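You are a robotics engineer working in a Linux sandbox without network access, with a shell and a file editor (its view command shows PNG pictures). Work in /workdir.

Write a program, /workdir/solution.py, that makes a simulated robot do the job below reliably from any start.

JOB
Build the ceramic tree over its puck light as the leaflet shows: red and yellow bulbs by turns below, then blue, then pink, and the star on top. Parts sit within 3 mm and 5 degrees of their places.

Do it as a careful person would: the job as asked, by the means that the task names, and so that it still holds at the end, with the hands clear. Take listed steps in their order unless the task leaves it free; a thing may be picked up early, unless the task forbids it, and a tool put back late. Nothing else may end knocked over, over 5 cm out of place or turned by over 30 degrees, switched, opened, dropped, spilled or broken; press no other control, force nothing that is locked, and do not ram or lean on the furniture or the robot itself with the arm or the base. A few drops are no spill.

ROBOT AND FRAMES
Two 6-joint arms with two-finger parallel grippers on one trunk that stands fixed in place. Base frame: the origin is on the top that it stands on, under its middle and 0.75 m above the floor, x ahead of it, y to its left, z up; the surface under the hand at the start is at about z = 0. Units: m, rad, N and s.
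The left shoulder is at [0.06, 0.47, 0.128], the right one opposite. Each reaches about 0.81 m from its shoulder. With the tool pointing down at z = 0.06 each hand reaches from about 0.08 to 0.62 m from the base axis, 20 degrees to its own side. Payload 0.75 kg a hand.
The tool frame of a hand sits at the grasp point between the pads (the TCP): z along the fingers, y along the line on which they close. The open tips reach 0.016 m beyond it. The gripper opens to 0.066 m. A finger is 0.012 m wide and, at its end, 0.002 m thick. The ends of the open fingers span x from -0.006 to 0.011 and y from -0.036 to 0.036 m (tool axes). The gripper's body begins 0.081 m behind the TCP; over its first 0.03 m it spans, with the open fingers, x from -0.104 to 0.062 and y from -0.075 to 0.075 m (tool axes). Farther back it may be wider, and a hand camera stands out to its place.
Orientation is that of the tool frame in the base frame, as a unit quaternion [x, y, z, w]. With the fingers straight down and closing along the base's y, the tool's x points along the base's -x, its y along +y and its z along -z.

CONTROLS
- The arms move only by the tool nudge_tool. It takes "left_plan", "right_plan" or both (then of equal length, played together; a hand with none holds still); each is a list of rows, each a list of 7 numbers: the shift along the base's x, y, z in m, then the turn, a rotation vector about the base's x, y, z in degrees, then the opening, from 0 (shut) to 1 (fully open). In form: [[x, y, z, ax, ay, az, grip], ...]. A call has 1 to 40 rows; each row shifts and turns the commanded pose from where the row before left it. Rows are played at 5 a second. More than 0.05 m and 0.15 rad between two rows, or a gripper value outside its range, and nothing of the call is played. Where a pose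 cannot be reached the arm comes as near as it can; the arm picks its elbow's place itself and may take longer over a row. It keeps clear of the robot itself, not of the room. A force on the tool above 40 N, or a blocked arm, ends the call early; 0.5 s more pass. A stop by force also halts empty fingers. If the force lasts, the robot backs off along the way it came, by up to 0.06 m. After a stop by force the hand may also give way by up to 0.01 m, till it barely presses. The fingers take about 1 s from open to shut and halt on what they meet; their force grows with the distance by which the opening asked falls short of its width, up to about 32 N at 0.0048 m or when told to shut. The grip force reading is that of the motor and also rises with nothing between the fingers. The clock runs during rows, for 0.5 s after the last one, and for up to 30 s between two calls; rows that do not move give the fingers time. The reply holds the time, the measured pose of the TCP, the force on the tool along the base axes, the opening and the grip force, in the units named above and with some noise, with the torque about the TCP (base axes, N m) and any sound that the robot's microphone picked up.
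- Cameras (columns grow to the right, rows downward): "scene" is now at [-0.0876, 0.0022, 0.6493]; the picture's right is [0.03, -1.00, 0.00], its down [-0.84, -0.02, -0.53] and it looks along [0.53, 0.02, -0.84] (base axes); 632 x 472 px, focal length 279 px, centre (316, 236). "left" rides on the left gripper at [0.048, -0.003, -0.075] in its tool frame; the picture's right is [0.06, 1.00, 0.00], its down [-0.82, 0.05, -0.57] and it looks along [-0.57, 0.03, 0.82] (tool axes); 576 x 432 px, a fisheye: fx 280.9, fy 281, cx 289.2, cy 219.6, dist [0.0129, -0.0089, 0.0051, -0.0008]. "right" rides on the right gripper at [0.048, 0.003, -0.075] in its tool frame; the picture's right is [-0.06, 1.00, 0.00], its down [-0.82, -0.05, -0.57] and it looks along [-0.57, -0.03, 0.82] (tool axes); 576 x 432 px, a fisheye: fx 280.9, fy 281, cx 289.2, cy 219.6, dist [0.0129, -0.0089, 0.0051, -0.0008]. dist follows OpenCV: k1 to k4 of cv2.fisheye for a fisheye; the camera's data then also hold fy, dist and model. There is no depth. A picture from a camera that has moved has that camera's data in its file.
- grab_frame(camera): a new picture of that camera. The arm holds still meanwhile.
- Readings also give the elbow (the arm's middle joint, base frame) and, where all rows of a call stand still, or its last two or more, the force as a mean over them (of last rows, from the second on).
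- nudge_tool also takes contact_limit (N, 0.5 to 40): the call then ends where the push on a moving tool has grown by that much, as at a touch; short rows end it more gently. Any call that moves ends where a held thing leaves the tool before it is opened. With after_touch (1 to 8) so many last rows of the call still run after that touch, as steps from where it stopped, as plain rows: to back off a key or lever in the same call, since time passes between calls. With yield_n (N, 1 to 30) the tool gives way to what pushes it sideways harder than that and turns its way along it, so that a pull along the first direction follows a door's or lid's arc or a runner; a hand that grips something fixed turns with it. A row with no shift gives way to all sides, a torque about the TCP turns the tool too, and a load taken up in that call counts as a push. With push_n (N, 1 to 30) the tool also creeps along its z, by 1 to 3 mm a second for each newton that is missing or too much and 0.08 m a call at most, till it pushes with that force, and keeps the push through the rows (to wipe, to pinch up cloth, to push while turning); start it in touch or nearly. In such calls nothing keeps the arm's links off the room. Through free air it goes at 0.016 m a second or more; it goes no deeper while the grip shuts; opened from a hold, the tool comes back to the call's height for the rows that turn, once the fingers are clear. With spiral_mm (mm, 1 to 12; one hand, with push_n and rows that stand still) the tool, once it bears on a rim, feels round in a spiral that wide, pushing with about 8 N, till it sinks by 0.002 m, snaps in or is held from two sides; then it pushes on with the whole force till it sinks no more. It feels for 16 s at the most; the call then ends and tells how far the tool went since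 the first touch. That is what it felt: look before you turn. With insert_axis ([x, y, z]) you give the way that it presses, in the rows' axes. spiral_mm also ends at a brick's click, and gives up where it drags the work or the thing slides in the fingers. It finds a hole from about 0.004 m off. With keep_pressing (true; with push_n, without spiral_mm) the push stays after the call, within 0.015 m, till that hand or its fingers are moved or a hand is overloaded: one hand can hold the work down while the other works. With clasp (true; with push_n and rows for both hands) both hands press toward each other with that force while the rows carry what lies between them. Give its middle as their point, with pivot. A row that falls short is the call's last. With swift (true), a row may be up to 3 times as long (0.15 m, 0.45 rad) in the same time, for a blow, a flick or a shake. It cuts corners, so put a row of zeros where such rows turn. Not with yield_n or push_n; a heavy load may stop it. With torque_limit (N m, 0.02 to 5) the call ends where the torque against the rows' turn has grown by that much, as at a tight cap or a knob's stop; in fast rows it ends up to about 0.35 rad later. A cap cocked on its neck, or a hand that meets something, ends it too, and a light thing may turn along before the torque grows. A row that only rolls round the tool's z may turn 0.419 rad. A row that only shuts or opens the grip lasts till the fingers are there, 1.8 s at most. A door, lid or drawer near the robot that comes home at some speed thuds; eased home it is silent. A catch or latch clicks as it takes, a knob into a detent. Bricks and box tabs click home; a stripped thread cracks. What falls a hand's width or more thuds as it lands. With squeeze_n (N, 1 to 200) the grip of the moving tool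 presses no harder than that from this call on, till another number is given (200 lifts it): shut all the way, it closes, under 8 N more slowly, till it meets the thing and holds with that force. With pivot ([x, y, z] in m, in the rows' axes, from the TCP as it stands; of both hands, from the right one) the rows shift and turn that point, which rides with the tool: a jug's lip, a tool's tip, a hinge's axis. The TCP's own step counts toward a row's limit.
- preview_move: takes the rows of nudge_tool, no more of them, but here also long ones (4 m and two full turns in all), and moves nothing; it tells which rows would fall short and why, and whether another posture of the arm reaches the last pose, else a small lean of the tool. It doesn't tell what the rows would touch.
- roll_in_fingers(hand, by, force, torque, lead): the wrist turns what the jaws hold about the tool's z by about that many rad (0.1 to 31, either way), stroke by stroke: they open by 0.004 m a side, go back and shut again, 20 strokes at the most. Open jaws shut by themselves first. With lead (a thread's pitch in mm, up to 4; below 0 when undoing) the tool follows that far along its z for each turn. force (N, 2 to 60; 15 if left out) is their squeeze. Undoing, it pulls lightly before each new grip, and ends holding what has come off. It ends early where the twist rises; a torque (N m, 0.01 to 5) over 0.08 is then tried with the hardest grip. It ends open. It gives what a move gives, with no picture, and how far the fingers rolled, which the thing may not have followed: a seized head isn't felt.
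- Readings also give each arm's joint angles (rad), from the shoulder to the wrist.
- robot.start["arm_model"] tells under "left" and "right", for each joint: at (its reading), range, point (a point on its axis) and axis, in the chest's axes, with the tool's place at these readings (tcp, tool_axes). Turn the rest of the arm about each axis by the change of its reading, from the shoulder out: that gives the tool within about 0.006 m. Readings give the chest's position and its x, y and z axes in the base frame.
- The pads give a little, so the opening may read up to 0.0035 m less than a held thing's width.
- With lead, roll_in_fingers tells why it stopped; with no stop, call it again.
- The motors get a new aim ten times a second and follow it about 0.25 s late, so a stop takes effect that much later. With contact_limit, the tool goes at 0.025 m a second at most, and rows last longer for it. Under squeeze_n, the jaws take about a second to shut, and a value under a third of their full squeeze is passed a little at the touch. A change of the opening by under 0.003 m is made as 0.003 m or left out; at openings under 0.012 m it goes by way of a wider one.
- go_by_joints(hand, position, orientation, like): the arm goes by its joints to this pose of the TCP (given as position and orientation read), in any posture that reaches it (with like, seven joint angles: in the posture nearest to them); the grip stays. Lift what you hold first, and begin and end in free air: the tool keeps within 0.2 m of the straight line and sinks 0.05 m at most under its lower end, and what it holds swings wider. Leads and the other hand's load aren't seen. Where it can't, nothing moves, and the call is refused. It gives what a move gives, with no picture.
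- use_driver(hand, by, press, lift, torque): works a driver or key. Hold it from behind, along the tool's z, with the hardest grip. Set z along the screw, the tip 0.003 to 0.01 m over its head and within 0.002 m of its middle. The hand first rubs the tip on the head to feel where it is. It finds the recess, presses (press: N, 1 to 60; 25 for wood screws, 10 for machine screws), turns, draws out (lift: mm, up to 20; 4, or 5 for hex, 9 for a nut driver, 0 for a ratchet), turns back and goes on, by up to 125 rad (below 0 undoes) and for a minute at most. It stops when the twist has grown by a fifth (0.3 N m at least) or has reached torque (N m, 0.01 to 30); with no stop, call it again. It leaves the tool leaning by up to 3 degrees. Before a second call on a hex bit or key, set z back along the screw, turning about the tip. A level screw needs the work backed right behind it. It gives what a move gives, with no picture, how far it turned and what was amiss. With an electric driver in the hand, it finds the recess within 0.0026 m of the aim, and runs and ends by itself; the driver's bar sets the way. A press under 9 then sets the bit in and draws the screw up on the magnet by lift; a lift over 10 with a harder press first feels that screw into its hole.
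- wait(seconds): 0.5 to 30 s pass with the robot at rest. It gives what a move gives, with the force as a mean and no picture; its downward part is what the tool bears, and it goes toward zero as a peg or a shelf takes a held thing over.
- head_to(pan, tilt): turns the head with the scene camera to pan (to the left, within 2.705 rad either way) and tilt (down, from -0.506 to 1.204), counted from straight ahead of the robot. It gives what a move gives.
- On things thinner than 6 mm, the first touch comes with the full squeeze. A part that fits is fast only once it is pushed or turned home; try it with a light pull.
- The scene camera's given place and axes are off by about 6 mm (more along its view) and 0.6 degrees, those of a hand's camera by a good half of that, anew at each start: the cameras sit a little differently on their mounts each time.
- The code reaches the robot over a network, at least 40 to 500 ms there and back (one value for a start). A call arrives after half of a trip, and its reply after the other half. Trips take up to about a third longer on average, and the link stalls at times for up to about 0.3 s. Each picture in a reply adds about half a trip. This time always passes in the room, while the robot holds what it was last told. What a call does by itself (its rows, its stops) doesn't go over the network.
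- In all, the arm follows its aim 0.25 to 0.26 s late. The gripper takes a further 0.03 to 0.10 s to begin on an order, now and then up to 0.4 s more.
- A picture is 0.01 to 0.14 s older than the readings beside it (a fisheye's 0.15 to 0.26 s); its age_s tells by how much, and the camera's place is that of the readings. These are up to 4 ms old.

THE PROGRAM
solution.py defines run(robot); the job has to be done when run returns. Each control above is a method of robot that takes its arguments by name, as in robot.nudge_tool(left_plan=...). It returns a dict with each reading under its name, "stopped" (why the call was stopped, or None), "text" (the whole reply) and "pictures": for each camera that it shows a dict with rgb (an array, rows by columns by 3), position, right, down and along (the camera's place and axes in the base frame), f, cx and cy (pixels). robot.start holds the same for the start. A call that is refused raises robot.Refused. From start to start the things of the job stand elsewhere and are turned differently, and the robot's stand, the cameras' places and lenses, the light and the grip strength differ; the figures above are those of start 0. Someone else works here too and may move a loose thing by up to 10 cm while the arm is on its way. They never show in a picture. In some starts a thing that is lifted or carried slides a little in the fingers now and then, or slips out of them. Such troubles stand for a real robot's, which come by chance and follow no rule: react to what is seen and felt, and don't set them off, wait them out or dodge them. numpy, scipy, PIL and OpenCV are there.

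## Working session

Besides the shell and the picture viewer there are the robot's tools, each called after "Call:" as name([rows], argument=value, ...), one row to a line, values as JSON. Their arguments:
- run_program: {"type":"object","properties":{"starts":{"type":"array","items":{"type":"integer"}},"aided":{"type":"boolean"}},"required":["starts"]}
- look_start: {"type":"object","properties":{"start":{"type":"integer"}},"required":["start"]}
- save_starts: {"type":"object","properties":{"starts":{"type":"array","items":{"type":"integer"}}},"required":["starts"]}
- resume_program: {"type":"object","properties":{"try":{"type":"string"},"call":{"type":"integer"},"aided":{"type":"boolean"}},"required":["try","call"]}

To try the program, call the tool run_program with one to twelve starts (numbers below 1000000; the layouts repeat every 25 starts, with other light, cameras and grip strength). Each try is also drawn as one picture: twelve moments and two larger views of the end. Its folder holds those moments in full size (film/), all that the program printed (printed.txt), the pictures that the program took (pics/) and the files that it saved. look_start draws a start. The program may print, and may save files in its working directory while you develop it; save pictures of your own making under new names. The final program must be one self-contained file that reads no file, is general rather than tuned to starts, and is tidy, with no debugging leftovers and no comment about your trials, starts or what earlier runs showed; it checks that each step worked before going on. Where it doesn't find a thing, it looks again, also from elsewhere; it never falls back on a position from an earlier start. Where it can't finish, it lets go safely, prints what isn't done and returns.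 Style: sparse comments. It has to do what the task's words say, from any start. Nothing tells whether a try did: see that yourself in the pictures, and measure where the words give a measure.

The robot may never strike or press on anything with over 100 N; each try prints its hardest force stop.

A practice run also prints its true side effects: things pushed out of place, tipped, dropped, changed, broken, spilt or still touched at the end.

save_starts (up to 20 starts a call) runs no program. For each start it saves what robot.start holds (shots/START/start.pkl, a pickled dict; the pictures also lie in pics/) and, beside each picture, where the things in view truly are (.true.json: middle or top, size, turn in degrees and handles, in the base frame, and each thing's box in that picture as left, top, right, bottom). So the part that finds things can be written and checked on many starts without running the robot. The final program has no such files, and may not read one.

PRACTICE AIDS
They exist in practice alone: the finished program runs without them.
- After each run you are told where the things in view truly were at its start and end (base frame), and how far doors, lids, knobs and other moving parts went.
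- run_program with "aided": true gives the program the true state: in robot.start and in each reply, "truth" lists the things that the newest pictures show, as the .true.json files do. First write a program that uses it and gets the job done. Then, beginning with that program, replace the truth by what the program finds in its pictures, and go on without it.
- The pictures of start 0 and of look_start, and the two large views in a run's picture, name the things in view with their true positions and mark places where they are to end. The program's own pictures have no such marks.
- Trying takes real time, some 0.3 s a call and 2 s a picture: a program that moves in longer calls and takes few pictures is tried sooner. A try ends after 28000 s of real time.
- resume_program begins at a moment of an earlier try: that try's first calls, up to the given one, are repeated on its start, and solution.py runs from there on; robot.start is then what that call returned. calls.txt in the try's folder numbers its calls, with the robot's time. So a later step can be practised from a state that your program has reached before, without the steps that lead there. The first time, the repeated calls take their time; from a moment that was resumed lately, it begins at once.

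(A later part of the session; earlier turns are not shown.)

```bash
cd /workdir; cat src/e_scene.py src/f_room.py
```

```text
# ---------------------------------------------------------------- colours and the overview

# For each colour: its direction in chroma, and channel weights that make it stand out from all else.
HUES = {'red': (-8 * DEG, [1.0, -1.3, -0.3]), 'pink': (39 * DEG, [1.0, -2.3, 1.0]),
        'blue': (115 * DEG, [-0.6, -0.6, 1.0]), 'yellow': (-83 * DEG, [0.5, 0.5, -1.6])}


def classes(view):
    colours = cv2.GaussianBlur(view.colours, (0, 0), 0.6)
    a, b = chroma(colours)
    light = colours.max(2)
    return {'green': (a < -0.3) & (b < 0.45) & (light > 25),
            'white': (np.hypot(a + 0.12, b - 0.22) < 0.14) & (light > 115),
            'wood': (np.abs(a) < 0.05) & (np.abs(b + 0.02) < 0.13) & (light > 90),
            'rack': (a > 0.035) & (a < 0.2) & (np.abs(b + 0.08) < 0.14) & (light > 90),
            'brown': (a > -0.02) & (a < 0.6) & (np.abs(b) < 0.4) & (colours[..., 1] < 140),
            'dark': light < 110, 'bright': colours.min(2) > 150}


def colour_masks(colours):
    a, b = chroma(cv2.GaussianBlur(colours, (0, 0), 0.6))
    hue, strength, light = np.arctan2(b, a), np.hypot(a, b), colours.max(2)
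    limits = {'red': (0.55, 85), 'pink': (0.4, 85), 'blue': (0.58, 70), 'yellow': (0.45, 85)}
    return {colour: (np.abs(wrap(hue - HUES[colour][0])) < 23 * DEG) & (strength > least) & (light > darkest)
            for colour, (least, darkest) in limits.items()}


def blobs(mask, least):
    """The pixels of each patch in a mask."""
    labels, _ = ndimage.label(mask, np.ones((3, 3)))
    patches = [np.argwhere(labels[box] == k + 1)[:, ::-1] + [box[1].start, box[0].start]
               for k, box in enumerate(ndimage.find_objects(labels))]
    return [patch for patch in patches if len(patch) >= least]


def search(view, maps, probes, yaws=(0.0,), avoid=(), near=None, step=0.008):
    """The pose on the table at which probes (points, class, weight) score best, and that score."""
    def scores(places, yaw):
        total = np.zeros(len(places))
        for points, name, weight in probes:
            uv = np.round(view.project(places[:, None] + points @ rot([0, 0, yaw]).T)).astype(int)
            at = np.clip(uv, 0, np.array(maps[name].shape[::-1]) - 1)
            total += weight * (maps[name][at[..., 1], at[..., 0]] & view.inside(uv)).mean(1)
        return total

    def best(places, yaws):
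        table = np.array([scores(places, yaw) for yaw in yaws])
        weights = np.clip(table - table.max() + 0.02, 0, None)
        k = np.unravel_index(table.argmax(), table.shape)
        weights *= norm(places - places[k[1]]) < step
        return np.average(places, 0, weights.sum(0)), yaws[k[0]], table.max()

    if near is None:
        places = np.mgrid[-0.1:0.58:step, -0.58:0.55:step, 0:1].reshape(3, -1).T
    else:
        places = near + np.mgrid[-15:16, -15:16, 0:1].reshape(3, -1).T * step
    for centre, radius in avoid:
        places = places[norm((places - centre)[:, :2]) > radius]
    place, yaw, _ = best(places, yaws)
    fine = place + np.mgrid[-8:9, -8:9, 0:1].reshape(3, -1).T * step / 6
    place, yaw, score = best(fine, yaw + np.arange(-9, 10, 1.5) * DEG if len(yaws) > 1 else yaws)
    return upright(place, yaw), score


def rectangle(half, z):
    t = np.linspace(-1, 1, 9)
    x, y = np.r_[t, t, 0 * t + 1, 0 * t - 1], np.r_[0 * t + 1, 0 * t - 1, t, t]
    return np.c_[x * half[0], y * half[1], 0 * x + z]


def spot_tier(view, maps, tier, avoid):
    r = tier.radius / MM
    inside = lathe([(r - 7, 5), (r - 12, 8), (0.5 * r, 30)], 12)
    outside = lathe([(r + 11, 3)], 16)
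    T, score = search(view, maps, [(inside, 'green', 1), (outside, 'green', -1), (outside, 'wood', 0.2)], avoid=avoid)
    return T if score > 0.72 else None


def spot_base(view, maps):
    T, score = search(view, maps, [(lathe([(48, 30), (60, 12)], 12), 'white', 1), (lathe([(24, 51)], 12), 'brown', 1),
                                   (lathe([(80, 5)], 12), 'white', -1)])
    return T if score > 0.9 else None


def spot_puck(view, maps):
    T, score = search(view, maps, [(lathe([(3, 33), (7, 33)], 5), 'bright', 1), (lathe([(16, 29)], 12), 'dark', 1),
                                   (lathe([(40, 0)], 8), 'dark', -0.5), (lathe([(17, 32)], 8), 'green', -1)], step=0.005)
    return T if score > 1.35 else None


def spot_rack(view, maps):
    half = RACK_HALF
    probes = [(rectangle(half + margin * MM, RACK_TOP), 'rack', weight)
              for margin, weight in ((-38, 0.4), (-14, 0.6), (-4, 0.6), (5, -0.4), (15, -0.4))]
    T, score = search(view, maps, probes, np.arange(-90, 90, 15) * DEG, step=0.018)
    return T if score > 0.6 else None


def spot_bulbs(view, maps, hidden):
    """Colour and rough place of every bulb-coloured patch on the table."""
    found = []
    for colour in HUES:
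        for patch in blobs(view.masks[colour] & ~hidden, 3):
            place = view.on_level(patch.mean(0), 0.022)
            area = len(patch) * (norm(place - view.eye) / view.focal[0]) ** 2
            uv = np.round(view.project(place + lathe([(28, -22), (40, -22)], 8))).astype(int)
            if not (view.inside(uv).all() and -0.12 < place[0] < 0.6 and abs(place[1]) < 0.6 and 45e-6 < area < 1500e-6):
                continue
            if (maps['wood'] | maps['rack'])[uv[:, 1], uv[:, 0]].mean() > 0.3:
                found.append((colour, place))
    return found


# ---------------------------------------------------------------- close measurements

def hue_edges(view, colour):
    return -view.colours @ np.float32(HUES[colour][1])


def measure_collar(view, T):
    a, b = chroma(cv2.GaussianBlur(view.colours, (0, 0), 1.0))
    ring = cv2.morphologyEx(((a > 0.1) & (view.colours[..., 1] < 150)).astype(np.uint8), cv2.MORPH_OPEN, np.ones((3, 3)))
    T, score = search(view, {'brown': ring, 'white': classes(view)['white']},
                      [(lathe([(24, 51), (26, 49)], 18), 'brown', 1), (lathe([(40, 35), (50, 30)], 18), 'white', 0.6)],
                      near=T[:3, 3], step=0.003)
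    T, share = fit_solid(view, view.colours[..., 1:].sum(2), COLLAR, T, freedoms((4, 4, 0)), (7, 4, 3), 20)
    return T if score > 0.8 and share > 0.55 else None


def measure_puck(view, T, reach, freedom, across=UP):
    maps = classes(view)
    score, T = match_solid(view, maps['bright'], Puck.lens, T, reach, across)
    rim = view.project(apply(T, lathe([(15.5, 29.7)], 12)))
    if score < 0.6 or sample(maps['dark'].astype(np.float32), rim).mean() < 0.5:
        return None
    T, share = fit_solid(view, -view.colours[..., 1], Puck.lens, T, freedom, (4, 3), 20)
    return T if share > 0.6 else None


def measure_coloured(view, thing, T, reach, freedom, across=UP):
    """Fits a bulb or the star near a pose. Gives the quality of the fit, from 0 to 1, and the pose."""
    mask = view.masks[thing.colour]
    score, T = match_solid(view, mask, thing.parts, T, reach, across)
    if score < 0.35:
        return 0.0, T
    T, share = fit_solid(view, hue_edges(view, thing.colour), thing.parts, T, freedom, (4, 3, 2), 12)
    return (match_solid(view, mask, thing.parts, T, 0.0)[0] + share) / 2, T


def measure_shaded(view, thing, T):
    """Fits a bulb or the star between the fingers, where it is dark: by a change of colour with a plain ground beyond it."""
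    light = np.log(view.colours + 40)
    image = 120 * (light - 0.6 * light.mean(2, keepdims=True))
    points, normals = silhouette(view, T, thing.parts)
    trials = np.mgrid[-6:6.1:0.4, -7:7.1:0.7, -12:12.1:1.5].reshape(3, -1).T
    motion = trials @ freedoms((1, 0, 1), (0, 1, 0), view.tool[:3, :3], T[:3, 3] - apply(view.tool, PAD))
    lever = points @ T[:3, :3].T
    uv = view.project(T[:3, 3] + lever + motion[:, None, :3] + np.cross(motion[:, None, 3:], lever))
    a, b, c, d = (cv2.remap(image, (uv + k * normals).astype(np.float32), None, cv2.INTER_LINEAR) for k in (-1.1, 1.1, 2.3, 4.3))
    score = (np.minimum(norm(a - b), 30) - 0.5 * np.minimum(norm(c - d), 30)).mean(1)
    belief = 4 * score - 3 * np.log(1 + norm(trials / [1.2, 1.2, 1.5]) ** 2)
    weights = np.exp(belief - belief.max()) * (norm((trials - trials[belief.argmax()]) / [1, 2, 4]) < 1)
    return nudged(T, np.average(motion, 0, weights))


def measure_loose(view, thing, pixel, rack):
    """The pose of a bulb or the star near a pixel: upright or on its side, on the table or on the rack. Or None."""
    trials = []
    for floor, foot in ((0.0, 0.0), (RACK_TOP, RACK_TOP - PEG)):
        if floor and not rack.covers(view.on_level(pixel, 0.025), 0.01):
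            continue
        place = view.on_level(pixel, floor + thing.width / 2) - thing.width / 2 * UP
        poses = [thing.laid(place, yaw) for yaw in np.arange(30) * SPIN]
        if isinstance(thing, Bulb):
            poses.append(frame(view.on_level(pixel, foot + thing.centre) - thing.centre * UP))
        for T in poses:
            score, T = match_solid(view, view.masks[thing.colour], thing.parts, T, 0.012)
            if rack.covers(apply(T, thing.centre * UP)) == bool(floor):
                trials.append((score, T))
    best = 0.6, None
    for lying in (False, True):
        score, T = max((t for t in trials if (t[1][2, 2] < 0.5) == lying), key=lambda t: t[0], default=(0, None))
        if score > 0.45:
            fit = measure_coloured(view, thing, T, 0.0, freedoms((4, 4, 0), (0, 0, 15 * lying)))
            best = max(best, fit, key=lambda t: t[0])
    return best[1]


def measure_star(view, star, seats):
    """The pose of the star, upright at one of the seats, or None."""
    mask = view.masks[star.colour]
    seats = [p for p in seats if sample(mask.astype(np.float32), view.project(p + lathe([(2, 28), (2, 36)], 3))).max() > 0.5]
    trials = [match_solid(view, mask, star.parts, upright(p, yaw), 0.003) for p in seats for yaw in np.arange(12) * 15 * DEG]
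    score, T = max(trials, key=lambda t: t[0], default=(0, None))
    if score < 0.55:
        return None
    quality, T = measure_coloured(view, star, T, 0.0, freedoms((2, 2, 0), (0, 0, 10)))
    return T if quality > 0.6 else None


# ---------------------------------------------------------------- clearance

def box_points(x, y, z, step=0.011):
    axes = [np.linspace(a, b, int(np.ceil((b - a) * MM / step)) + 1) * MM for a, b in (x, y, z)]
    X = np.stack(np.meshgrid(*axes, indexing='ij'), -1)
    shell = np.ones(X.shape[:3], bool)
    shell[1:-1, 1:-1, :-1] = False
    return X[shell]


HAND = np.vstack([box_points((-24, 24), (-75, 75), (-100, -75), 0.013), box_points((40, 62), (-10, 10), (-92, -70)),
                  box_points((-104, -60), (-25, 25), (-130, -90), 0.014)])
FINGER_SECTIONS = np.array([[16, -2, 8.5, 2.5], [-16, -13, 16, 17], [-45, -25, 25, 21], [-52, -27, 27, 42], [-75, -24, 24, 42]])
FINGER = np.array([[x, y, z] for z in (16, 12, 7, 1, -6, -16, -26, -36, -45, -52, -63)
                   for low, high, thick in [[np.interp(-z, -FINGER_SECTIONS[:, 0], FINGER_SECTIONS[:, k]) for k in (1, 2, 3)]]
                   for x in np.linspace(low, high, int((high - low) // 10) + 2)
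                   for y in np.linspace(0, thick, int(thick // 11) + 2)]) * MM


def finger_points(opening):
    finger = FINGER + [0, opening / 2, 0]
    return [finger, finger * [1, -1, 1]]


def hand_points(opening):
    return np.vstack([HAND] + finger_points(opening))


class Room:
    """Tells how far points are from the table, the things on it and the cards at its back."""
    SIDE_WALL = -0.6
    CARD_SLOPE = 3.0
    ROBOT = [block(np.eye(4), 0.052, 0.02), block(np.eye(4), 0.034, 0.06), block(frame([-0.015, 0, 0]), 0.032, 0.7)] + [
        block(frame([x, y, 0]), r, top) for y in (-0.47, 0.47)
        for x, r, top in ((0.06, 0.1, 0.015), (0.06, 0.09, 0.06), (0.06, 0.055, 0.17), (-0.07, 0.07, 0.07))]

    def __init__(self, cards, blocks):
        self.cards, self.blocks = cards, np.array(self.ROBOT + blocks)

    def clearance(self, X, lift=1.0, radius=0.0):
        """The least distance; height above a thing counts lift times."""
        low, high = X.min(0), X.max(0)
        B = self.blocks
        size = B[:, 3:6].sum(1)[:, None] + 0.06
        B = B[((B[:, :2] > low[:2] - size) & (B[:, :2] < high[:2] + size)).all(1) & (B[:, 6] > low[2] - 0.08 / lift)]
        least = min(low[2] * lift, low[1] - self.SIDE_WALL,
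                    0.95 * (np.interp(X[:, 1], *self.cards) + X[:, 2] / self.CARD_SLOPE - X[:, 0]).min())
        X = X[X[:, 2] < B[:, 6].max(initial=0) + 0.08 / lift]
        if len(B) and len(X):
            dx, dy, c, s = X[:, :1] - B[:, 0], X[:, 1:2] - B[:, 1], np.cos(B[:, 2]), np.sin(B[:, 2])
            aside = np.hypot(np.maximum(np.abs(c * dx + s * dy) - B[:, 3], 0), np.maximum(np.abs(c * dy - s * dx) - B[:, 4], 0))
            aside, above = aside - B[:, 5], (X[:, 2:] - B[:, 6]) * lift
            least = min(least, np.where((aside > 0) & (above > 0), np.hypot(aside, above), np.maximum(aside, above)).min())
        return least - radius

    def arm_clearance(self, arm, q, points, lift=1.0):
        """For the hand with its load, given as points in the tool frame, and for the wrist and forearm."""
        T, _, joints = arm.chain.solve(q + arm.offsets)
        limb = np.vstack([np.linspace(apply(T, -0.125 * UP), joints[4], 4), np.linspace(joints[4], joints[2], 8)[1:-2]])
        return min(self.clearance(apply(T, points), lift), self.clearance(limb, radius=0.042))


def spot_cards(view, maps):
    """How far ahead the cards at the back begin, for each y."""
    flat, _, X = view.flatten(maps['white'].astype(np.uint8), frame([0.6, 0, 0]), 0.7, 0.005)
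    flat = cv2.morphologyEx(flat, cv2.MORPH_OPEN, np.ones((2, 21), np.uint8)) * (X[..., 0] > -0.14)
    edge = np.where(flat.any(0), X[flat.argmax(0), 0, 0] + 0.6, 0.7)
    edge[np.abs(X[0, :, 1]) > 0.55] = 0.7
    return X[0, :, 1], np.minimum(ndimage.minimum_filter1d(edge, 11), 0.62)
```

```bash
cd /workdir; cat src/g_bench.py
```

```text
# ---------------------------------------------------------------- looking and moving

FREE = [0.05, 0.05, 0.05, 0.1, 0.1, 0.3]
STANDING = [0.05, 0.05, 0.0003, 0.002, 0.002, 0.3]
FIXED = [0.05, 0.05, 0.001, 0.002, 0.002, 0.3]


class Bench:
    """What is known of the things on the table, and safe motion among them."""

    def __init__(self, robot):
        self.robot, self.calibration = robot, Calibration()
        self.left, self.right = (Arm(robot, side, self.calibration) for side in ('left', 'right'))
        self.base, self.puck, self.star = Base('base', COLLAR_TOP), Puck('puck light'), Star('star')
        self.rack = Rack('rack', RACK_HOLES)
        self.tiers = [Tier('large tier', ['red', 'yellow'] * 3, 79.6, 13.2, 74, 35, 56.5, 21.3, 75),
                      Tier('medium tier', ['blue'] * 5, 56.7, 13.3, 50, 27, 50, 15.4, 67),
                      Tier('small tier', ['pink'] * 3, 36.8, 11.7, 31, 13, 50, 9.4, 68)]
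        self.tiers[2].holes = np.vstack([self.tiers[2].holes, 0.0655 * UP])
        self.parts = [self.base, self.rack, self.puck] + self.tiers
        self.bulbs, self.landmarks = [], []
        self.cards = np.array([0.0]), np.array([0.62])

    @property
    def things(self):
        return [thing for thing in self.parts + [self.star] + self.bulbs if thing.T is not None and thing.where != 'hand']

    def room(self, without=None):
        return Room(self.cards, [b for thing in self.things if thing is not without for b in thing.blocks()])

    def other(self, arm):
        return self.left if arm is self.right else self.right

    def arms_for(self, p):
        return sorted((self.left, self.right), key=lambda arm: norm(p - arm.chain.shoulder) + 0.05 * (arm is self.left))

    def loose(self, colour):
        return [bulb for bulb in self.bulbs if bulb.colour == colour and bulb.where == 'table']

    # ---- motion

    def lifted(self, arm, T, z, outward=0.0):
        """T raised to a height and shifted outward, but drawn toward the shoulder as far as reach requires."""
        for back in np.arange(0, 0.21, 0.03) - outward:
            pose = shifted(T, max(z - T[2, 3], 0) * UP - back * heading(arm.azimuth(T[:3, 3])))
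            if arm.joints_for(pose) is not None:
                return pose
        return T

    def routes(self, arm, goal):
        start = arm.T
        yield [goal]
        top = max(start[2, 3], goal[2, 3])
        azimuth = (arm.azimuth(start[:3, 3]) + arm.azimuth(goal[:3, 3])) / 2
        for leave, arrive in ((0, 0), (0.05, 0), (0, 0.05)):
            for z in top + np.array([0, 0.03, 0.06, 0.1, 0.15, 0.2, 0.26]):
                up, over = self.lifted(arm, start, z, leave), self.lifted(arm, goal, z, arrive)
                yield [up, over, goal]
                home = tool_pose((arm.chain.shoulder + 0.3 * heading(azimuth)) * [1, 1, 0] + z * UP, azimuth, 15 * DEG)
                yield [up, home, over, goal]

    def travel(self, arm, goal, opening=None):
        """Goes to a pose by the first route that keeps clear of everything."""
        if norm(goal[:3, 3] - self.parking(arm)[:3, 3]) > 0.01:
            self.park(self.other(arm))
        room, best = self.room(), (-0.012, None)
        points = np.vstack([hand_points(max(arm.opening, opening or 0)), arm.load])
        for route in self.routes(arm, goal):
            route = [T for T, after in zip(route, route[1:]) if min(norm(difference(T, U)) for U in (after, arm.T)) > 0.005] + [goal]
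            try:
                path = [arm.q] + arm.path(route, 0.015)
            except Trouble:
                continue
            gaps = np.array([room.arm_clearance(arm, q, points) for q in path])
            gone = np.r_[0, np.cumsum(norm(np.diff([arm.chain.pose(q)[:3, 3] for q in path], axis=0)))]
            need = np.minimum(0.025, np.minimum(gaps[0] - 0.003 + 0.25 * gone, gaps[-1] - 0.003 + 0.25 * (gone[-1] - gone)))
            if (gaps - need).min() > best[0] and arm.allows(path[1:]):
                best = (gaps - need).min(), route
            if best[0] >= 0:
                break
        if best[1] is None:
            raise OutOfReach('the %s arm has no clear way' % arm.side)
        arm.move(*best[1], opening=opening)

    def rate(self, arm, T, points, room, rise=0.0, wanted=0.012, least=0.0005, lift=3.0):
        """The cost of working at a pose: small where it is roomy and well in reach, infinite where it cannot be done."""
        gap = room.clearance(apply(T, points), lift)
        low = arm.joints_for(T) if gap > least else None
        high = arm.joints_for(shifted(T, rise * UP)) if rise and low is not None else low
        if high is None or np.abs(high - low).max() > 0.9 or room.arm_clearance(arm, low, points, lift) <= least:
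            return np.inf
        if any(norm(difference(T, bad) * [3, 3, 1, 1, 1, 1]) < 0.15 for bad in arm.refused):
            return np.inf
        return 8 * max(1 - gap / wanted, 0) ** 3 + 2 * max(1 - gap / wanted, 0) ** 2 + 0.1 * abs(low[5]) + 2 * max(0.8 - high[2], 0) + max(0.7 - low[4], 0)

    def view_pose(self, arm, point, distance, turn=0.0, pitch=0.0):
        """A pose from which the hand's camera sees a point well, about so turned from the arm's own direction."""
        room, points, azimuth = self.room(), hand_points(FULL_OPENING), arm.azimuth(point)
        options = sorted((abs(a - turn) + 2 * abs(b - pitch) + 1500 * farther, a, b, farther) for farther in (0, 0.04, 0.08)
                         for a in range(turn - 120, turn + 121, 20) for b in range(-20, 41, 10))
        for _, a, b, farther in options:
            T = tool_pose(point, azimuth + a * DEG, b * DEG)
            T = shifted(T, -T[:3, :3] @ [0.012, 0, distance + farther])
            if self.rate(arm, T, points, room, least=0.03, lift=1) < np.inf and arm.reaches(T):
                return T
        raise OutOfReach('the %s arm cannot look there' % arm.side)

    def look_at(self, arm, point, distance, turn=0, pitch=0):
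        self.travel(arm, self.view_pose(arm, point, distance, turn, pitch), FULL_OPENING)
        return arm.look()

    def parking(self, arm):
        return tool_pose(arm.chain.shoulder * [1, 0.96, 0] + [0.28, 0, 0.3], 0.0)

    def park(self, arm):
        if norm(arm.place - self.parking(arm)[:3, 3]) > 0.04:
            self.travel(arm, self.parking(arm))

    # ---- close looks

    def hidden(self, view, things, margin):
        """Where these things or the fingers are in a picture."""
        shape = view.rgb.shape[:2]
        canvas = np.zeros(shape, np.uint8)
        for thing in things:
            if (thing.middle - view.eye) @ view.T[:3, 2] > 0.05:
                canvas |= stencil(view, thing.T, thing.hulls, shape)
        if view.dist is not None:
            canvas |= stencil(view, view.tool, finger_points(view.width), shape)
        return cv2.dilate(canvas, np.ones((2 * margin + 1,) * 2)).astype(bool)

    def note_holes(self, view, thing, reach=0.012, least=2):
        """Refines the calibration and the pose of a thing by its holes. Tells whether they were seen."""
        tier = thing is not self.rack
        turn = 15 * DEG if thing.sure or not tier else thing.symmetry / 2
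        T, which, uv = match_holes(view, thing.holes, thing.T, reach, turn, 0.004 if thing.sure else 0.006, tier)
        if len(which) < least:
            return False
        every, known = np.arange(len(which)), thing.body
        for sigma in [None] if known else [FIXED] if not tier else [FREE] if T[2, 3] > 0.01 else [STANDING, FREE]:
            thing.body = known or Body(self.calibration, T, sigma)
            for keep in [every] + [np.delete(every, k) for k in every if len(which) > 3]:
                if self.calibration.add(view.arm, view, [(thing.body, thing.holes[which[keep]])], uv[keep]):
                    thing.sure = True
                    view.refresh()
                    return True
        thing.body = known
        return False

    def note_base(self, view):
        T = measure_collar(view, self.base.T)
        if T is None:
            return False
        self.base.body = self.base.body or Body(self.calibration, T, STANDING)
        self.base.sure = True
        return self.calibration.add(view.arm, view, [(self.base.body, COLLAR_TOP)], view.project(apply(T, COLLAR_TOP)))

    def note_star(self, view):
        """Looks for the star in the rack and, once it has been missed there, lying about."""
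        star = self.star
        T = measure_star(view, star, apply(self.rack.T, RACK_HOLES) - PEG * UP)
        if T is None and star.T is not None:
            hidden = self.hidden(view, [thing for thing in self.things if thing.where == 'tree'], 3)
            patch = max(blobs(view.masks[star.colour] & ~hidden, 150), key=len, default=None)
            T = None if patch is None else measure_loose(view, star, patch.mean(0), self.rack)
        if T is not None:
            star.put(T, True)
            self.bulbs = [bulb for bulb in self.bulbs
                          if bulb.sure or bulb.colour != star.colour or norm((bulb.place - star.middle)[:2]) > 0.028]

    def note_bulbs(self, view, leave=None):
        """Brings the list of loose bulbs up to date with what a hand's camera sees from above."""
        hidden = self.hidden(view, [thing for thing in self.things if thing is not self.rack and
                                    (thing.where == 'tree' or thing is leave or not isinstance(thing, Bulb))], 3)

        def plain(p, radius):
            uv = view.project(p + lathe([(radius, 0), (radius / 2, 0)], 10))
            near = norm(p - view.eye) < 0.25 and view.steepness(p) > 0.8
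            return near and view.inside(uv, 6).all() and not sample(hidden, uv).any()

        for colour in HUES:
            listed, seen = [bulb for bulb in self.loose(colour) if bulb is not leave], []
            for patch in blobs(view.masks[colour] & ~hidden, 25):
                pixel = patch.mean(0)
                place = view.on_level(pixel, 0.018)
                bulb = min(listed, key=lambda b: norm(view.project(b.middle) - pixel), default=None)
                miss = np.inf if bulb is None else norm(view.on_level(pixel, bulb.middle[2]) - bulb.middle)
                if miss > (0.012 if bulb and bulb.sure else 0.035) or bulb in seen:
                    bulb = Bulb(colour)
                seen.append(bulb)
                if bulb.sure and miss < 0.004 or not plain(place, 13) or place[0] > np.interp(place[1], *self.cards):
                    continue
                T = measure_loose(view, bulb, pixel, self.rack)
                if T is not None:
                    bulb.put(T, True)
                    if bulb not in self.bulbs:
                        self.bulbs.append(bulb)
            for bulb in listed:
                if bulb not in seen and plain(bulb.middle, 10 if bulb.sure else 25):
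                    self.bulbs.remove(bulb)

    def sight(self, view, thing):
        """Measures a thing anew. Tells whether it was seen about where it is thought to be."""
        if thing.holes is not None:
            if thing.sure and (self.note_base(view) if thing is self.base else self.note_holes(view, thing)):
                return True
            thing.put(thing.T, False, thing.where)
            return self.note_base(view) if thing is self.base else self.note_holes(view, thing, thing.search, 3)
        if thing is self.puck:
            T = measure_puck(view, thing.T, 0.035, freedoms((4, 4, 0)))
            thing.put(thing.T if T is None else T, T is not None)
        elif thing.sure:
            turn = 10 if thing is self.star or thing.lying else 0
            quality, T = measure_coloured(view, thing, thing.T, 0.006, freedoms((3, 3, 0), (0, 0, turn)), view.T[:3, 2])
            if quality > thing.least_quality and view.steepness(thing.middle) > 0.6:
                quality, T = measure_coloured(view, thing, thing.T, 0.006, freedoms((3, 3, 0), (0, 0, turn)))
                thing.put(T)
            thing.sure = quality > thing.least_quality
        elif thing is self.star:
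            self.note_star(view)
        else:
            self.note_bulbs(view)
        return thing.sure

    def inspect(self, thing):
        """Looks at a thing from above, and from other sides if need be. Tells whether it is there."""
        distance = 0.085 + 0.5 * getattr(thing, 'radius', 0)
        for arm in self.arms_for(thing.middle):
            for turn, pitch in ((0, 0), (70, 0), (-70, 10)):
                try:
                    view = self.look_at(arm, thing.middle, distance, turn, pitch)
                except Trouble:
                    break
                if self.sight(view, thing):
                    return True
                if thing not in self.things:
                    return False
            else:
                break
        return False

    # ---- wide looks

    def scene(self):
        """A picture from the head, its place corrected by the things that the hands have measured."""
        view = View(self.robot.grab_frame(camera='scene')['pictures']['scene'])
        errors = [thing.place - spotted for thing, spotted in self.landmarks if thing.sure and norm(thing.place - spotted) < 0.025]
        if errors:
            view.T = shifted(view.T, np.mean(errors, 0) * [1, 1, 0])
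        return view

    def watch(self, view):
        """Notices if someone has moved a part, by bare table where it should be."""
        loose = [thing for thing in self.parts if thing.where == 'table' and thing is not self.rack]
        for picture in (view, self.scene()) if loose else ():
            wood = classes(picture)['wood'].astype(np.float32)
            for thing in loose:
                uv = picture.project(apply(thing.T, lathe([(thing.steps[0][0] - 13, 9)], 16)))
                if (sample(wood, uv) * picture.inside(uv)).mean() > 0.3:
                    thing.put(None)
                    raise Trouble('the %s has been moved' % thing.name)

    def wide_views(self):
        """Pictures from the head, then from the hands all over the table."""
        self.park(self.left)
        self.park(self.right)
        yield self.scene()
        for arm, x, y in ((self.right, 0.38, -0.18), (self.right, 0.18, -0.18), (self.right, 0.24, -0.4), (self.right, 0.42, -0.4),
                          (self.right, 0.02, -0.22), (self.left, 0.38, 0.08), (self.left, 0.18, 0.1), (self.left, 0.35, 0.33),
                          (self.left, 0.05, 0.22)):
            try:
                yield self.look_at(arm, np.array([x, y, 0]), 0.19)
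            except Trouble:
                continue

    def spot(self, view):
        """Notes the rough places of all things whose places are not known."""
        maps = classes(view)
        built = [thing for thing in self.things if thing.where == 'tree']
        maps['green'] &= ~self.hidden(view, built + [tier for tier in self.tiers if tier.sure], 5)
        for thing, finder in ((self.base, spot_base), (self.rack, spot_rack), (self.puck, spot_puck)):
            if thing.T is None:
                thing.put(finder(view, maps))
        for tier in self.tiers:
            if tier.T is None:
                taken = [(other.place, other.radius + 0.03) for other in self.tiers if other.T is not None]
                tier.put(spot_tier(view, maps, tier, taken))
        if view.dist is not None and self.rack.sure:
            self.note_bulbs(view)
        known = list(self.bulbs)
        for colour, place in spot_bulbs(view, maps, self.hidden(view, built + [self.star] * self.star.sure, 4)):
            near = [bulb for bulb in known if bulb.colour == colour and norm((bulb.middle - place)[:2]) < 0.03]
            if near:
                known.remove(min(near, key=lambda bulb: norm(bulb.middle - place)))
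            elif colour == self.star.colour and self.star.T is None and sum(b.sure and b.colour == colour for b in self.bulbs) > 2:
                self.star.put(frame(place * [1, 1, 0]))
            elif self.room().clearance(place[None] + 0.08 * UP) > 0:
                self.bulbs.append(Bulb(colour))
                self.bulbs[-1].put(frame(place * [1, 1, 0]))

    def find(self, thing):
        """Makes sure of the pose of a part or the star, searching for it if it is not where it was."""
        if thing.T is not None and self.inspect(thing):
            return
        thing.put(None)
        for view in self.wide_views():
            self.spot(view)
            if thing.T is not None and self.inspect(thing):
                return
            thing.put(None)
        raise GiveUp('the %s was not found' % thing.name)

    def inspect_bulbs(self):
        while True:
            bulb = min((bulb for bulb in self.bulbs if not bulb.sure), key=lambda b: norm(b.place - self.right.place), default=None)
            if bulb is None:
                return
            if not self.inspect(bulb) and bulb in self.bulbs:
                self.bulbs.remove(bulb)

    def find_bulbs(self, colour, count):
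        """Makes sure of the poses of so many loose bulbs of a colour."""
        views = self.wide_views()
        self.inspect_bulbs()
        while len(self.loose(colour)) < count:
            view = next(views, None)
            if view is None:
                return
            self.spot(view)
            self.inspect_bulbs()
```

```bash
cd /workdir; cat src/h_job.py
```

```text
# ---------------------------------------------------------------- picking and placing

RISE = 0.035


class Builder(Bench):
    """Takes things up and puts them in place."""

    def places(self, thing, goal, held):
        """The tool's poses that put a held thing at its goal."""
        return [goal @ upright((0, 0, 0), a) @ inv(held) for a in np.arange(0, 2 * np.pi - 0.01, thing.symmetry)]

    def best_place(self, arm, thing, goal, held, room):
        points = hand_points(thing.span(inv(held)) + 0.010)
        rated = [(self.rate(arm, T, points, room, RISE), T) for T in self.places(thing, goal, held)]
        return next((t for t in sorted(rated, key=lambda t: t[0]) if t[0] < np.inf and arm.reaches(t[1])), (np.inf, None))

    def plan(self, thing, goal, grasps=None):
        """The cheapest way to take a thing so that it can be put at a goal: cost, arm and grasp."""
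        room, best = self.room(thing), (np.inf, None, None)
        slack = 0.003 * UP * thing.lying
        arms = [arm for arm in self.arms_for(thing.place) if norm(thing.place - arm.chain.shoulder) < 0.8]
        for cost, poses in grasps or thing.grasps():
            for arm in arms:
                if cost >= best[0]:
                    return best
                points, placing = hand_points(thing.span(poses[0]) + PLAY), {}
                for picking, k in sorted((self.rate(arm, shifted(thing.T @ T, slack), points, room, RISE), k) for k, T in enumerate(poses)):
                    if cost + picking >= best[0]:
                        break
                    alike = k % round(thing.symmetry / (2 * np.pi) * len(thing.spins))
                    if alike not in placing:
                        placing[alike] = self.best_place(arm, thing, goal, inv(poses[k]), room)[0]
                    if cost + picking + placing[alike] < best[0] and arm.reaches(thing.T @ poses[k]):
                        best = cost + picking + placing[alike], arm, poses[k]
        return best

    def settle(self, arm, T, tolerance, point=PAD, tries=4):
        """Corrects the tool's pose until a point of it is within a level and a vertical distance of where it should be."""
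        for _ in range(tries):
            miss = apply(T, point) - apply(arm.T, point)
            if norm(miss[:2]) < tolerance[0] * MM and abs(miss[2]) < tolerance[1] * MM:
                return
            try:
                arm.move(T, stride=0.008)
            except OutOfReach:
                if norm(miss) > 0.005:
                    raise

    def approach(self, thing, goal, grasps):
        """Brings a hand over a thing, until a look from there confirms the plan. Gives arm and grasp."""
        for _ in range(4):
            _, arm, grasp = self.plan(thing, goal, grasps)
            if arm is None:
                break
            planned, opening = thing.T, thing.span(grasp) + PLAY
            self.travel(arm, shifted(planned @ grasp, RISE * UP), opening)
            view = arm.look()
            if not self.sight(view, thing):
                raise Trouble('the %s is not where it was' % thing.name)
            self.watch(view)
            self.note_bulbs(view, thing)
            T = thing.T @ grasp
            roomy = self.room(thing).clearance(apply(shifted(T, 0.003 * UP * thing.lying), hand_points(opening))) > -0.002
            if norm(difference(thing.T, planned) * [1, 1, 1, 0.02, 0.02, 0.02]) < 0.004 and roomy and arm.reaches(T):
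                return arm, grasp
        raise OutOfReach('no grasp of the %s lets it be put in place' % thing.name)

    def pick(self, thing, goal, grasps=None):
        """Takes a thing up and tells with which arm."""
        arm, grasp = self.approach(thing, goal, grasps)
        T = thing.T @ grasp
        self.settle(arm, shifted(T, 0.026 * UP), (2, 5))
        arm.move(shifted(T, 0.004 * UP), stride=0.008)
        self.settle(arm, T, (1, 2), tries=3)
        arm.grip(0, squeeze_n=thing.squeeze)
        if abs(arm.width - thing.span(grasp)) > 0.004:
            thing.sure = False
            self.let_go(arm)
            raise Trouble('the %s was not caught' % thing.name)
        held, thing.where = inv(arm.T) @ thing.T, 'hand'
        if thing.lying:
            # The fingers have turned it parallel to themselves.
            k = np.abs(held[1, :3]).argmax()
            turn = rot(np.cross(held[:3, k], [0, np.sign(held[1, k]), 0]))
            held = frame(PAD, turn) @ shifted(held, -PAD)
        arm.hold(thing, shifted(held, [0, -apply(held, apply(grasp, PAD)[2] * UP)[1], 0]))
        arm.move(shifted(T, 0.012 * UP), stride=0.005, free=False, rest=0)
        arm.move(shifted(T, RISE * UP), stride=0.012)
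        return arm

    def let_go(self, arm):
        heavy = arm.thing is not None and arm.thing.sag
        arm.hold(None)
        if heavy:
            arm.move(arm.T, free=False, rest=0)
        arm.grip(arm.width + 0.012, rest=1)
        arm.move(shifted(arm.T, 0.012 * UP), shifted(arm.T, RISE * UP), stride=0.008)

    def measure_held(self, view):
        """Measures how the thing sits in the fingers."""
        arm, thing = view.arm, view.arm.thing
        T, axes = view.tool @ arm.held, view.tool[:3, :3]
        lever = T[:3, 3] - apply(view.tool, PAD)
        if isinstance(thing, Tier):
            guess, which, uv = match_holes(view, thing.sockets, T, 0.015, 12 * DEG, 0.006)
            freedom = np.vstack([freedoms((1.5, 0.5, 1.5), (0.7, 3, 0), axes, lever), freedoms((0, 0, 0), (0, 0, 3))])
            T = fit_points(view, thing.sockets[which], uv, T, freedom)[0] if len(which) else None
        elif thing is self.puck:
            T = measure_puck(view, T, 0.006, freedoms((2, 0.6, 1), (0, 0, 0), axes), axes[:, 2])
        else:
            T = measure_shaded(view, thing, T)
        if T is not None:
            arm.held = inv(view.tool) @ T
        return T is not None

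    def hover(self, arm, goal):
        """Holds the thing over its goal, aside just so far that the camera sees past it. Gives its spin there."""
        thing = arm.thing
        cost, T = self.best_place(arm, thing, goal, arm.held, self.room())
        if cost == np.inf:
            raise Trouble('the %s cannot be put in place as it is held' % thing.name)
        above = shifted(T, (thing.entry + 0.018) * UP)
        if thing.entry == PEG:
            away, ring = -unit(T[:3, 0] * [1, 1, 0]), goal[:3, 3] + lathe([(6.5, 8)], 12)
            view = View(self.robot.start['pictures'][arm.side])
            for aside in np.arange(0, 0.025, 0.003):
                pose = shifted(above, aside * away)
                view.T = pose @ arm.mount
                if not sample(stencil(view, pose @ arm.held, thing.parts, view.rgb.shape[:2]), view.project(ring)).any():
                    above = pose
                    break
        self.travel(arm, above)
        return inv(goal) @ T @ arm.held

    def aim(self, view, goal, tier, socket):
        """The goal of a peg, moved to where its socket is seen."""
        _, which, uv = match_holes(view, tier.holes[socket:socket + 1], tier.T, 0.003, 0, 0.003)
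        if not len(which):
            return goal
        plane = tier.T @ frame(tier.holes[socket])
        return shifted(goal, plane[:3, :3] @ on_plane(view, uv[0], plane))

    def sink(self, arm, T):
        """Lowers the hand against the joints' friction, but not against an obstacle. Tells whether it got down."""
        lower, bearing = T, arm.force[2]
        for _ in range(3):
            arm.move(lower, stride=0.003, free=False)
            high = arm.place[2] - T[2, 3]
            if high < 0.0035 or arm.force[2] - min(bearing, 0) > 7:
                break
            lower = shifted(lower, -min(high, 0.005) * UP)
        return high < 0.35 * arm.thing.entry

    def lower(self, arm, goal, socket, error):
        """Lowers the held thing into its place, aimed off by a possible error. Tells whether it went in."""
        for _ in range(3):
            held, spin = arm.held, self.hover(arm, goal)
            view = arm.look()
            self.measure_held(view)
            if norm(difference(arm.held, held)[3:]) < 3 * DEG:
                break
        if socket:
            goal = self.aim(view, goal, *socket)
        T = goal @ spin @ inv(arm.held)
        T = shifted(T, tool_pose((0, 0, 0), yaw_of(T @ np.diag([-1, 1, -1, 1])))[:3, :2] @ error)
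        above = shifted(T, (arm.thing.entry + 0.003) * UP)
        arm.move(shifted(above, 0.007 * UP), shifted(above, 0.002 * UP), stride=0.008)
        self.settle(arm, above, (0.8, 3.5), arm.held[:3, 3])
        if self.sink(arm, T):
            return True
        arm.move(shifted(above, 0.005 * UP), stride=0.008, free=False)
        return False

    def install(self, thing, goal, socket=None):
        """Carries a thing to its place and lets go. Gives a picture of it there."""
        arm = self.pick(thing, goal)
        if isinstance(thing, Tier):
            self.measure_held(arm.look())
        for error in np.array([[0, 0], [0, 0], [1.8, 0], [-1.8, 0], [0, 1.8], [0, -1.8], [3.4, 0], [-3.4, 0]]) * MM:
            if self.lower(arm, goal, socket, error):
                thing.put(goal, bool(socket), 'tree')
                thing.socket = socket
                self.let_go(arm)
                return arm.look()
        raise Trouble('the %s does not go into its place' % thing.name)

    def free_places(self, arm, radius):
        """Places on the table with room round them, the best first."""
        room, ring = self.room(), np.vstack([circle(radius, 0.004, 12), [0.004 * UP]])
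        places = np.mgrid[0.05:0.5:0.025, -0.5:0.5:0.025, 0:1].reshape(3, -1).T
        places = places[np.abs(norm(places - arm.chain.shoulder) - 0.38) < 0.13]
        gaps = np.array([room.clearance(p + ring, 20) for p in places])
        order = np.argsort(0.1 * norm(places - arm.place) - np.minimum(gaps, 0.05))
        return places[order][gaps[order] > 0.01]

    def set_down(self, arm, goal):
        thing = arm.thing
        cost, T = self.best_place(arm, thing, shifted(goal, 0.003 * UP), arm.held, self.room())
        if cost < np.inf:
            self.travel(arm, shifted(T, RISE * UP))
            arm.move(shifted(T, -0.003 * UP), stride=0.005, free=False)
            thing.put(goal)
            self.let_go(arm)
        return cost < np.inf

    def recover(self):
        """Leaves both hands empty and clear after a mishap."""
        for arm in (self.left, self.right):
            thing = arm.thing
            if thing is not None:
                arm.grip(0)
                if arm.width < thing.width - 0.004:
                    T = arm.T @ arm.held
                    below = [tier.place[2] + tier.shoulder for tier in self.tiers if tier.where == 'tree'] + [BASE_SEAT]
                    on_tree = isinstance(thing, Tier) and norm((T[:3, 3] - self.base.place)[:2]) < 0.03
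                    thing.put(upright([T[0, 3], T[1, 3], max(below) * on_tree], yaw_of(T)))
                    arm.hold(None)
                    arm.grip(PLAY)
            if self.room().clearance(apply(arm.T, np.vstack([hand_points(arm.width), arm.load]))) < 0.01:
                arm.move(self.lifted(arm, arm.T, arm.place[2] + RISE), stride=0.01, free=False)
            if arm.thing is not None:
                for place in self.free_places(arm, norm(thing.points[:, :2]).max())[:40]:
                    poses = [upright(place, a) for a in np.arange(0, thing.symmetry, 2 * SPIN)]
                    if isinstance(thing, Ornament):
                        poses += [thing.laid(place, arm.azimuth(place) + a) for a in (np.pi, 0)]
                    if any(self.set_down(arm, T) for T in poses):
                        break
```

```bash
cd /workdir; cat src/i_tree.py; cat dev/full.py; cat mk.sh build.sh; ls dev runs
```

```text
# ---------------------------------------------------------------- the job

CROWN = 0.135


class Job(Builder):
    """The steps of the job. Each tells whether it is done, and may be tried again."""

    # ---- getting ready

    def overview(self):
        """Finds the rough places of the parts whose places are not known."""
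        views = self.wide_views()
        while any(thing.T is None for thing in self.parts):
            view = next(views, None)
            if view is None:
                raise GiveUp('not found: ' + ', '.join(thing.name for thing in self.parts if thing.T is None))
            first = view.dist is None and not self.things
            self.spot(view)
            if first:
                self.cards = spot_cards(view, classes(view))
                self.landmarks = [(thing, thing.place) for thing in (self.base, self.rack) if thing.T is not None]

    def calibrate_cameras(self):
        for arm in (self.left, self.right):
            picture = self.robot.start['pictures'][arm.side]
            for _ in range(3):
                found = locate_camera(picture, arm.nominal_mount, arm.width)
                if found:
                    self.calibration.add_prior(arm.index[6:], *found)
                    break
                self.travel(arm, tool_pose(arm.place * [0.8, 0.8, 1], 0.0))
                picture = self.robot.grab_frame(camera=arm.side)['pictures'][arm.side]
        return True

    def study(self, arm, thing, height, distance, wanted, sides):
        """Looks at a part from several sides. Tells whether it was seen."""
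        seen = 0
        for turn, pitch in sides:
            if self.sight(self.look_at(arm, apply(thing.T, height * UP), distance, turn, pitch), thing):
                seen += 1
            else:
                self.find(thing)
            if seen == wanted:
                break
        return seen > 0

    def calibrate(self, arm):
        tier = min(self.tiers, key=lambda t: norm(t.place - arm.chain.shoulder) - 2 * t.radius)
        sides = (0, 0), (70, 10), (-70, 10), (0, 30), (40, 0), (-40, 20), (110, 0), (-110, 0)
        return self.study(arm, tier, 0.035, 0.09 + 0.6 * tier.radius, 4, sides)

    def measure_base(self, arm):
        return self.study(arm, self.base, COLLAR_TOP[0, 2], 0.07, 2, ((0, 10), (60, 20), (-60, 20), (0, 30), (100, 0)))

    def survey_rack(self):
        arm, views, seen = self.arms_for(self.rack.place)[0], [], 0
        for turn, pitch, along in ((0, 0, 0), (80, 0, -0.04), (-80, 0, 0.04), (0, 30, 0), (40, 0, 0), (-40, 10, 0)):
            views.append(self.look_at(arm, apply(self.rack.T, [0, along, RACK_TOP]), 0.12, turn, pitch))
            seen += self.note_holes(views[-1], self.rack, self.rack.search, 3)
            if seen == 3:
                break
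        if not seen:
            self.rack.put(None)
            return False
        for view in views:
            view.refresh()
            if not self.star.sure:
                self.note_star(view)
        for bulb in self.loose(self.star.colour):
            if not self.star.sure and self.rack.covers(bulb.place, 0.02):
                self.note_star(self.look_at(arm, bulb.middle, 0.08, -30, 20))
        for view in views:
            self.note_bulbs(view)
        return True

    def survey_bulbs(self):
        colours = [colour for tier in self.tiers for colour in tier.colours]
        for colour in HUES:
            self.find_bulbs(colour, colours.count(colour))
        return True

    # ---- things that lie on their sides

    def handy(self, thing, T):
        """Whether the right hand can take a thing up at a slant if it lies so."""
        grasp = thing.grasps()[0][1][0]
        tool = shifted(T, 0.003 * UP) @ grasp
        return self.rate(self.right, tool, hand_points(thing.span(grasp) + PLAY), self.room(thing), RISE) < 1.5

    def lay_elsewhere(self, thing):
        arm = self.right
        places = [p for p in self.free_places(arm, 0.03) if norm(p - self.base.place) > CROWN + 0.02]
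        for place in places[:90:3]:
            for turn in (0, 30, -30, 60, -60, 90, -90):
                T = thing.laid(place, arm.azimuth(place) + np.pi + turn * DEG)
                raised = shifted(T, 0.003 * UP)
                if self.handy(thing, T) and self.plan(thing, raised, thing.flat_grasps())[1]:
                    self.set_down(self.pick(thing, raised, thing.flat_grasps()), T)
                    return
        raise Trouble('the %s cannot be taken where it lies' % thing.name)

    def clear_site(self):
        """Moves away lying bulbs that the large tier would overhang."""
        while True:
            self.inspect_bulbs()
            near = [bulb for bulb in self.bulbs if bulb.where == 'table' and norm(bulb.middle - self.base.place) < CROWN]
            if not any(bulb.lying for bulb in near):
                return True
            self.lay_elsewhere(next(bulb for bulb in near if bulb.lying))

    # ---- the puck and the tiers

    def fit_puck(self):
        goal = upright(self.base.place + BASE_SEAT * UP)
        if not self.puck.sure:
            self.find(self.puck)
        if not self.base.sure:
            self.measure_base(self.right)
            return False
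        if not self.sight(self.install(self.puck, goal), self.puck):
            self.find(self.puck)
        done = norm(self.puck.place - goal[:3, 3]) < 0.003
        self.base.where = self.puck.where = 'tree' if done else 'table'
        return done

    def tier_goal(self, tier):
        """One red, one blue and one pink socket lie on a line, and the star faces along it."""
        k = self.tiers.index(tier)
        if k == 0:
            return upright(self.base.place + BASE_SEAT * UP, self.right.azimuth(self.base.place) + 60 * DEG)
        below = self.tiers[k - 1]
        return upright(apply(below.T, below.shoulder * UP), yaw_of(self.tiers[0].T))

    def fit_tier(self, tier):
        if tier.where != 'tree':
            self.find(tier)
            self.sight(self.install(tier, self.tier_goal(tier)), tier)
        seen = 0
        for turn in (0, 70, -70, 35, -35):
            seen += self.sight(self.look_at(self.right, tier.middle, 0.08 + 0.6 * tier.radius, turn, 10), tier)
            if seen == 3:
                break
        goal = self.tier_goal(tier)
        turn = wrap(yaw_of(tier.T) - yaw_of(goal), tier.symmetry)
        if tier.sure and norm(tier.place - goal[:3, 3]) < 0.003 and max(tilt_of(tier.T), abs(turn)) < 3 * DEG:
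            return True
        tier.where = 'table'
        return False

    # ---- the bulbs and the star

    def socket_goal(self, tier, socket):
        return tier.T @ frame(tier.holes[socket] + (SOCKET_TOP - PEG) * UP)

    def fitted(self):
        return [thing for thing in self.things if thing.where == 'tree' and thing.socket]

    def empty(self, tier):
        taken = [thing.socket for thing in self.fitted()]
        return [k for k in range(len(tier.colours)) if tier.where == 'tree' and (tier, k) not in taken]

    def seated(self, view, thing):
        """True if a bulb or the star is seen in its socket, False if the socket is seen empty, else None."""
        tier, k = thing.socket
        goal = self.socket_goal(tier, k)
        if len(match_holes(view, tier.holes[k:k + 1], tier.T, 0.003, 0, 0.002)[1]):
            return False
        quality, T = measure_coloured(view, thing, goal, 0.003, freedoms((2, 2, 0), (0, 0, 5 * (thing is self.star))))
        return True if quality > thing.least_quality - 0.1 and norm(T[:3, 3] - goal[:3, 3]) < 0.0035 else None

    def confirm(self, thing, view=None):
        """Checks that a bulb or the star sits in its socket, from other sides while there is doubt."""
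        verdict = view and self.seated(view, thing)
        for turn in (0, 60, -60):
            if verdict is None:
                verdict = self.seated(self.look_at(self.right, thing.middle, 0.07, turn, 10), thing)
        if verdict is False:
            thing.put(upright((thing.place + 0.04 * unit(thing.place - thing.socket[0].place)) * [1, 1, 0]))
        return verdict is not False

    def fit_ornament(self, thing, tier, socket):
        goal = self.socket_goal(tier, socket)
        if thing.lying and not self.handy(thing, thing.T) and self.plan(thing, goal)[0] > 6:
            self.lay_elsewhere(thing)
            return False
        return self.confirm(thing, self.install(thing, goal, (tier, socket)))

    def fit_bulb(self, tier):
        """Awkward bulbs go first, into the sockets that suit them; the others fill the far sockets first."""
        colours = [tier.colours[k] for k in self.empty(tier)]
        if not colours:
            return True
        colour = max(sorted(colours), key=colours.count)
        goals = {k: self.socket_goal(tier, k) for k in self.empty(tier) if tier.colours[k] == colour}
        self.find_bulbs(colour, len(goals))
        bulbs = sorted(self.loose(colour), key=lambda b: (not b.lying, norm(b.place - self.base.place)))
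        if not bulbs:
            raise GiveUp('a %s bulb was not found' % colour)
        for bulb in bulbs:
            if bulb.lying or min(norm(bulb.place - self.right.chain.shoulder * [1, 1, 0]), norm(bulb.place) + 0.03) < 0.19:
                cost, socket = min((self.plan(bulb, goal)[0], k) for k, goal in goals.items())
                if bulb.lying or cost < np.inf:
                    return self.fit_ornament(bulb, tier, socket)
        socket = max(goals, key=lambda k: norm(goals[k][:3, 3] - self.right.chain.shoulder))
        return self.fit_ornament(min(bulbs, key=lambda bulb: max(self.plan(bulb, goals[socket])[0], 3)), tier, socket)

    def fit_bulbs(self):
        """Fills all sockets of the tree as far as it is built, and looks it over."""
        for tier in self.tiers:
            while self.empty(tier):
                self.attempt(partial(self.fit_bulb, tier))
        top = [tier for tier in self.tiers if tier.where == 'tree'][-1]
        for turn in (40, -40):
            view = self.look_at(self.right, top.middle, 0.13, turn, 20)
            if not all([self.seated(view, thing) is not False or self.confirm(thing) for thing in self.fitted()]):
                return False
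        return True

    def fit_star(self):
        if self.star.where != 'tree':
            if not self.star.sure:
                self.find(self.star)
            if not self.fit_ornament(self.star, self.tiers[-1], 3):
                return False
        return self.fit_bulbs()

    # ---- the whole

    def steps(self):
        looks = [self.calibrate_cameras]
        for arm in (self.left, self.right):
            looks += [partial(self.calibrate, arm), partial(self.measure_base, arm)]
        steps = [(None, step) for step in looks + [self.survey_rack, self.survey_bulbs, self.clear_site]]
        steps.append((self.puck.name, self.fit_puck))
        for tier in self.tiers:
            steps += [(tier.name, partial(self.fit_tier, tier)), ('bulbs of the ' + tier.name, self.fit_bulbs)]
        return steps + [(self.star.name, self.fit_star)]

    def attempt(self, step):
        for tried in range(8):
            try:
                if tried:
                    self.recover()
                self.overview()
                if step():
                    return
            except (Trouble, self.robot.Refused) as trouble:
                print('Trouble: %s.' % trouble)
        raise GiveUp('a step failed again and again')


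def run(robot):
    job = Job(robot)
    steps = job.steps()
    try:
        while steps:
            job.attempt(steps[0][1])
            steps.pop(0)
        print('The tree is built.')
    except GiveUp as reason:
        print('Gave up: %s. Not done: %s.' % (reason, ', '.join(name for name, _ in steps if name)))
    finally:
        for action in (job.recover, partial(job.park, job.right), partial(job.park, job.left)):
            with suppress(Trouble):
                action()

wrap_log(Job, 'seated', lambda s, a, r, p: (a[1].name, a[1].socket[1], r))
_sink = Builder.sink
def sink(self, arm, T):
    r = _sink(self, arm, T); log('  SINK', arm.thing.name, r, md(difference(arm.T, T))); return r
Builder.sink = sink
_mc = measure_coloured
def measure_coloured(view, thing, T, *a):
    q, U = _mc(view, thing, T, *a)
    if sys._getframe(1).f_code.co_name in ('seated', 'sight'): log('   fit', thing.name, round(q, 2), md(difference(U, T)))
    return q, U
_attempt = Job.attempt
def attempt(self, step):
    def logged():
        name = getattr(step, 'func', step).__name__; log('STEP', name, [getattr(a, 'name', getattr(a, 'side', a)) for a in getattr(step, 'args', ())], self.right.reply['time'])
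        try: r = step()
        except Trouble as t: log('TROUBLE', t); print(name, max(self.right.reply['time'], self.left.reply['time']), end=' '); raise
        if not r: print('redo', name, self.right.reply['time']); log('REDO')
        return r
    _attempt(self, logged)
Job.attempt = attempt
_init, _run = Job.__init__, run
def init(self, robot):
    global JOB
    _init(self, robot); JOB = self
Job.__init__ = init
def run(robot):
    try: _run(robot)
    except Exception: traceback.print_exc()
    dump(dict(things=[(t.name, t.where, t.sure, t.T) for t in JOB.things]))
#!/bin/sh
# mk.sh file... : solution.py = sources + dev hooks + the given files
cd /workdir && ./build.sh && cat dev/sol.py dev/hooks.py "$@" > solution.py && python3 -c "import ast;ast.parse(open('/workdir/solution.py').read())"
#!/bin/sh
cd /workdir && cat src/*.py > dev/sol.py && python3 -c "import ast;ast.parse(open('/workdir/dev/sol.py').read())"
dev:
ba1.py
ba2.py
cal1.py
cal2.py
cal3.py
cal_small.pkl
cam.py
dbg_travel.py
dry.py
dry2.py
ed.py
exp1.py
exp2.py
exp3.py
exp5.py
fing.py
full.py
h.py
hooks.py
kin.py
lib0.py
m1.py
obs.pkl
shape.py
shape2.py
shape3.py
sol.py
t1.py
t10.py
t11.py
t12.py
t13.py
t2.py
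t20.py
t21.py
t3.py
t30.py
t31.py
t32.py
t4.py
t5.py
t6.py
t7.py
t8.py
t9.py
vv.py
z1.py

runs:
002_start1
004_start0
005_start0
006_start0
006_start5
007_start1
007_start11
007_start15
007_start22
007_start24
007_start6
008_start0
009_start0
009_start13
009_start3
010_start0
010_start1
010_start2
011_start0
012_start0
012_start1
012_start2
012_start4
013_start24
014_start24
015_start22
016_start19
016_start2
016_start21
016_start22
016_start4
016_start7
```

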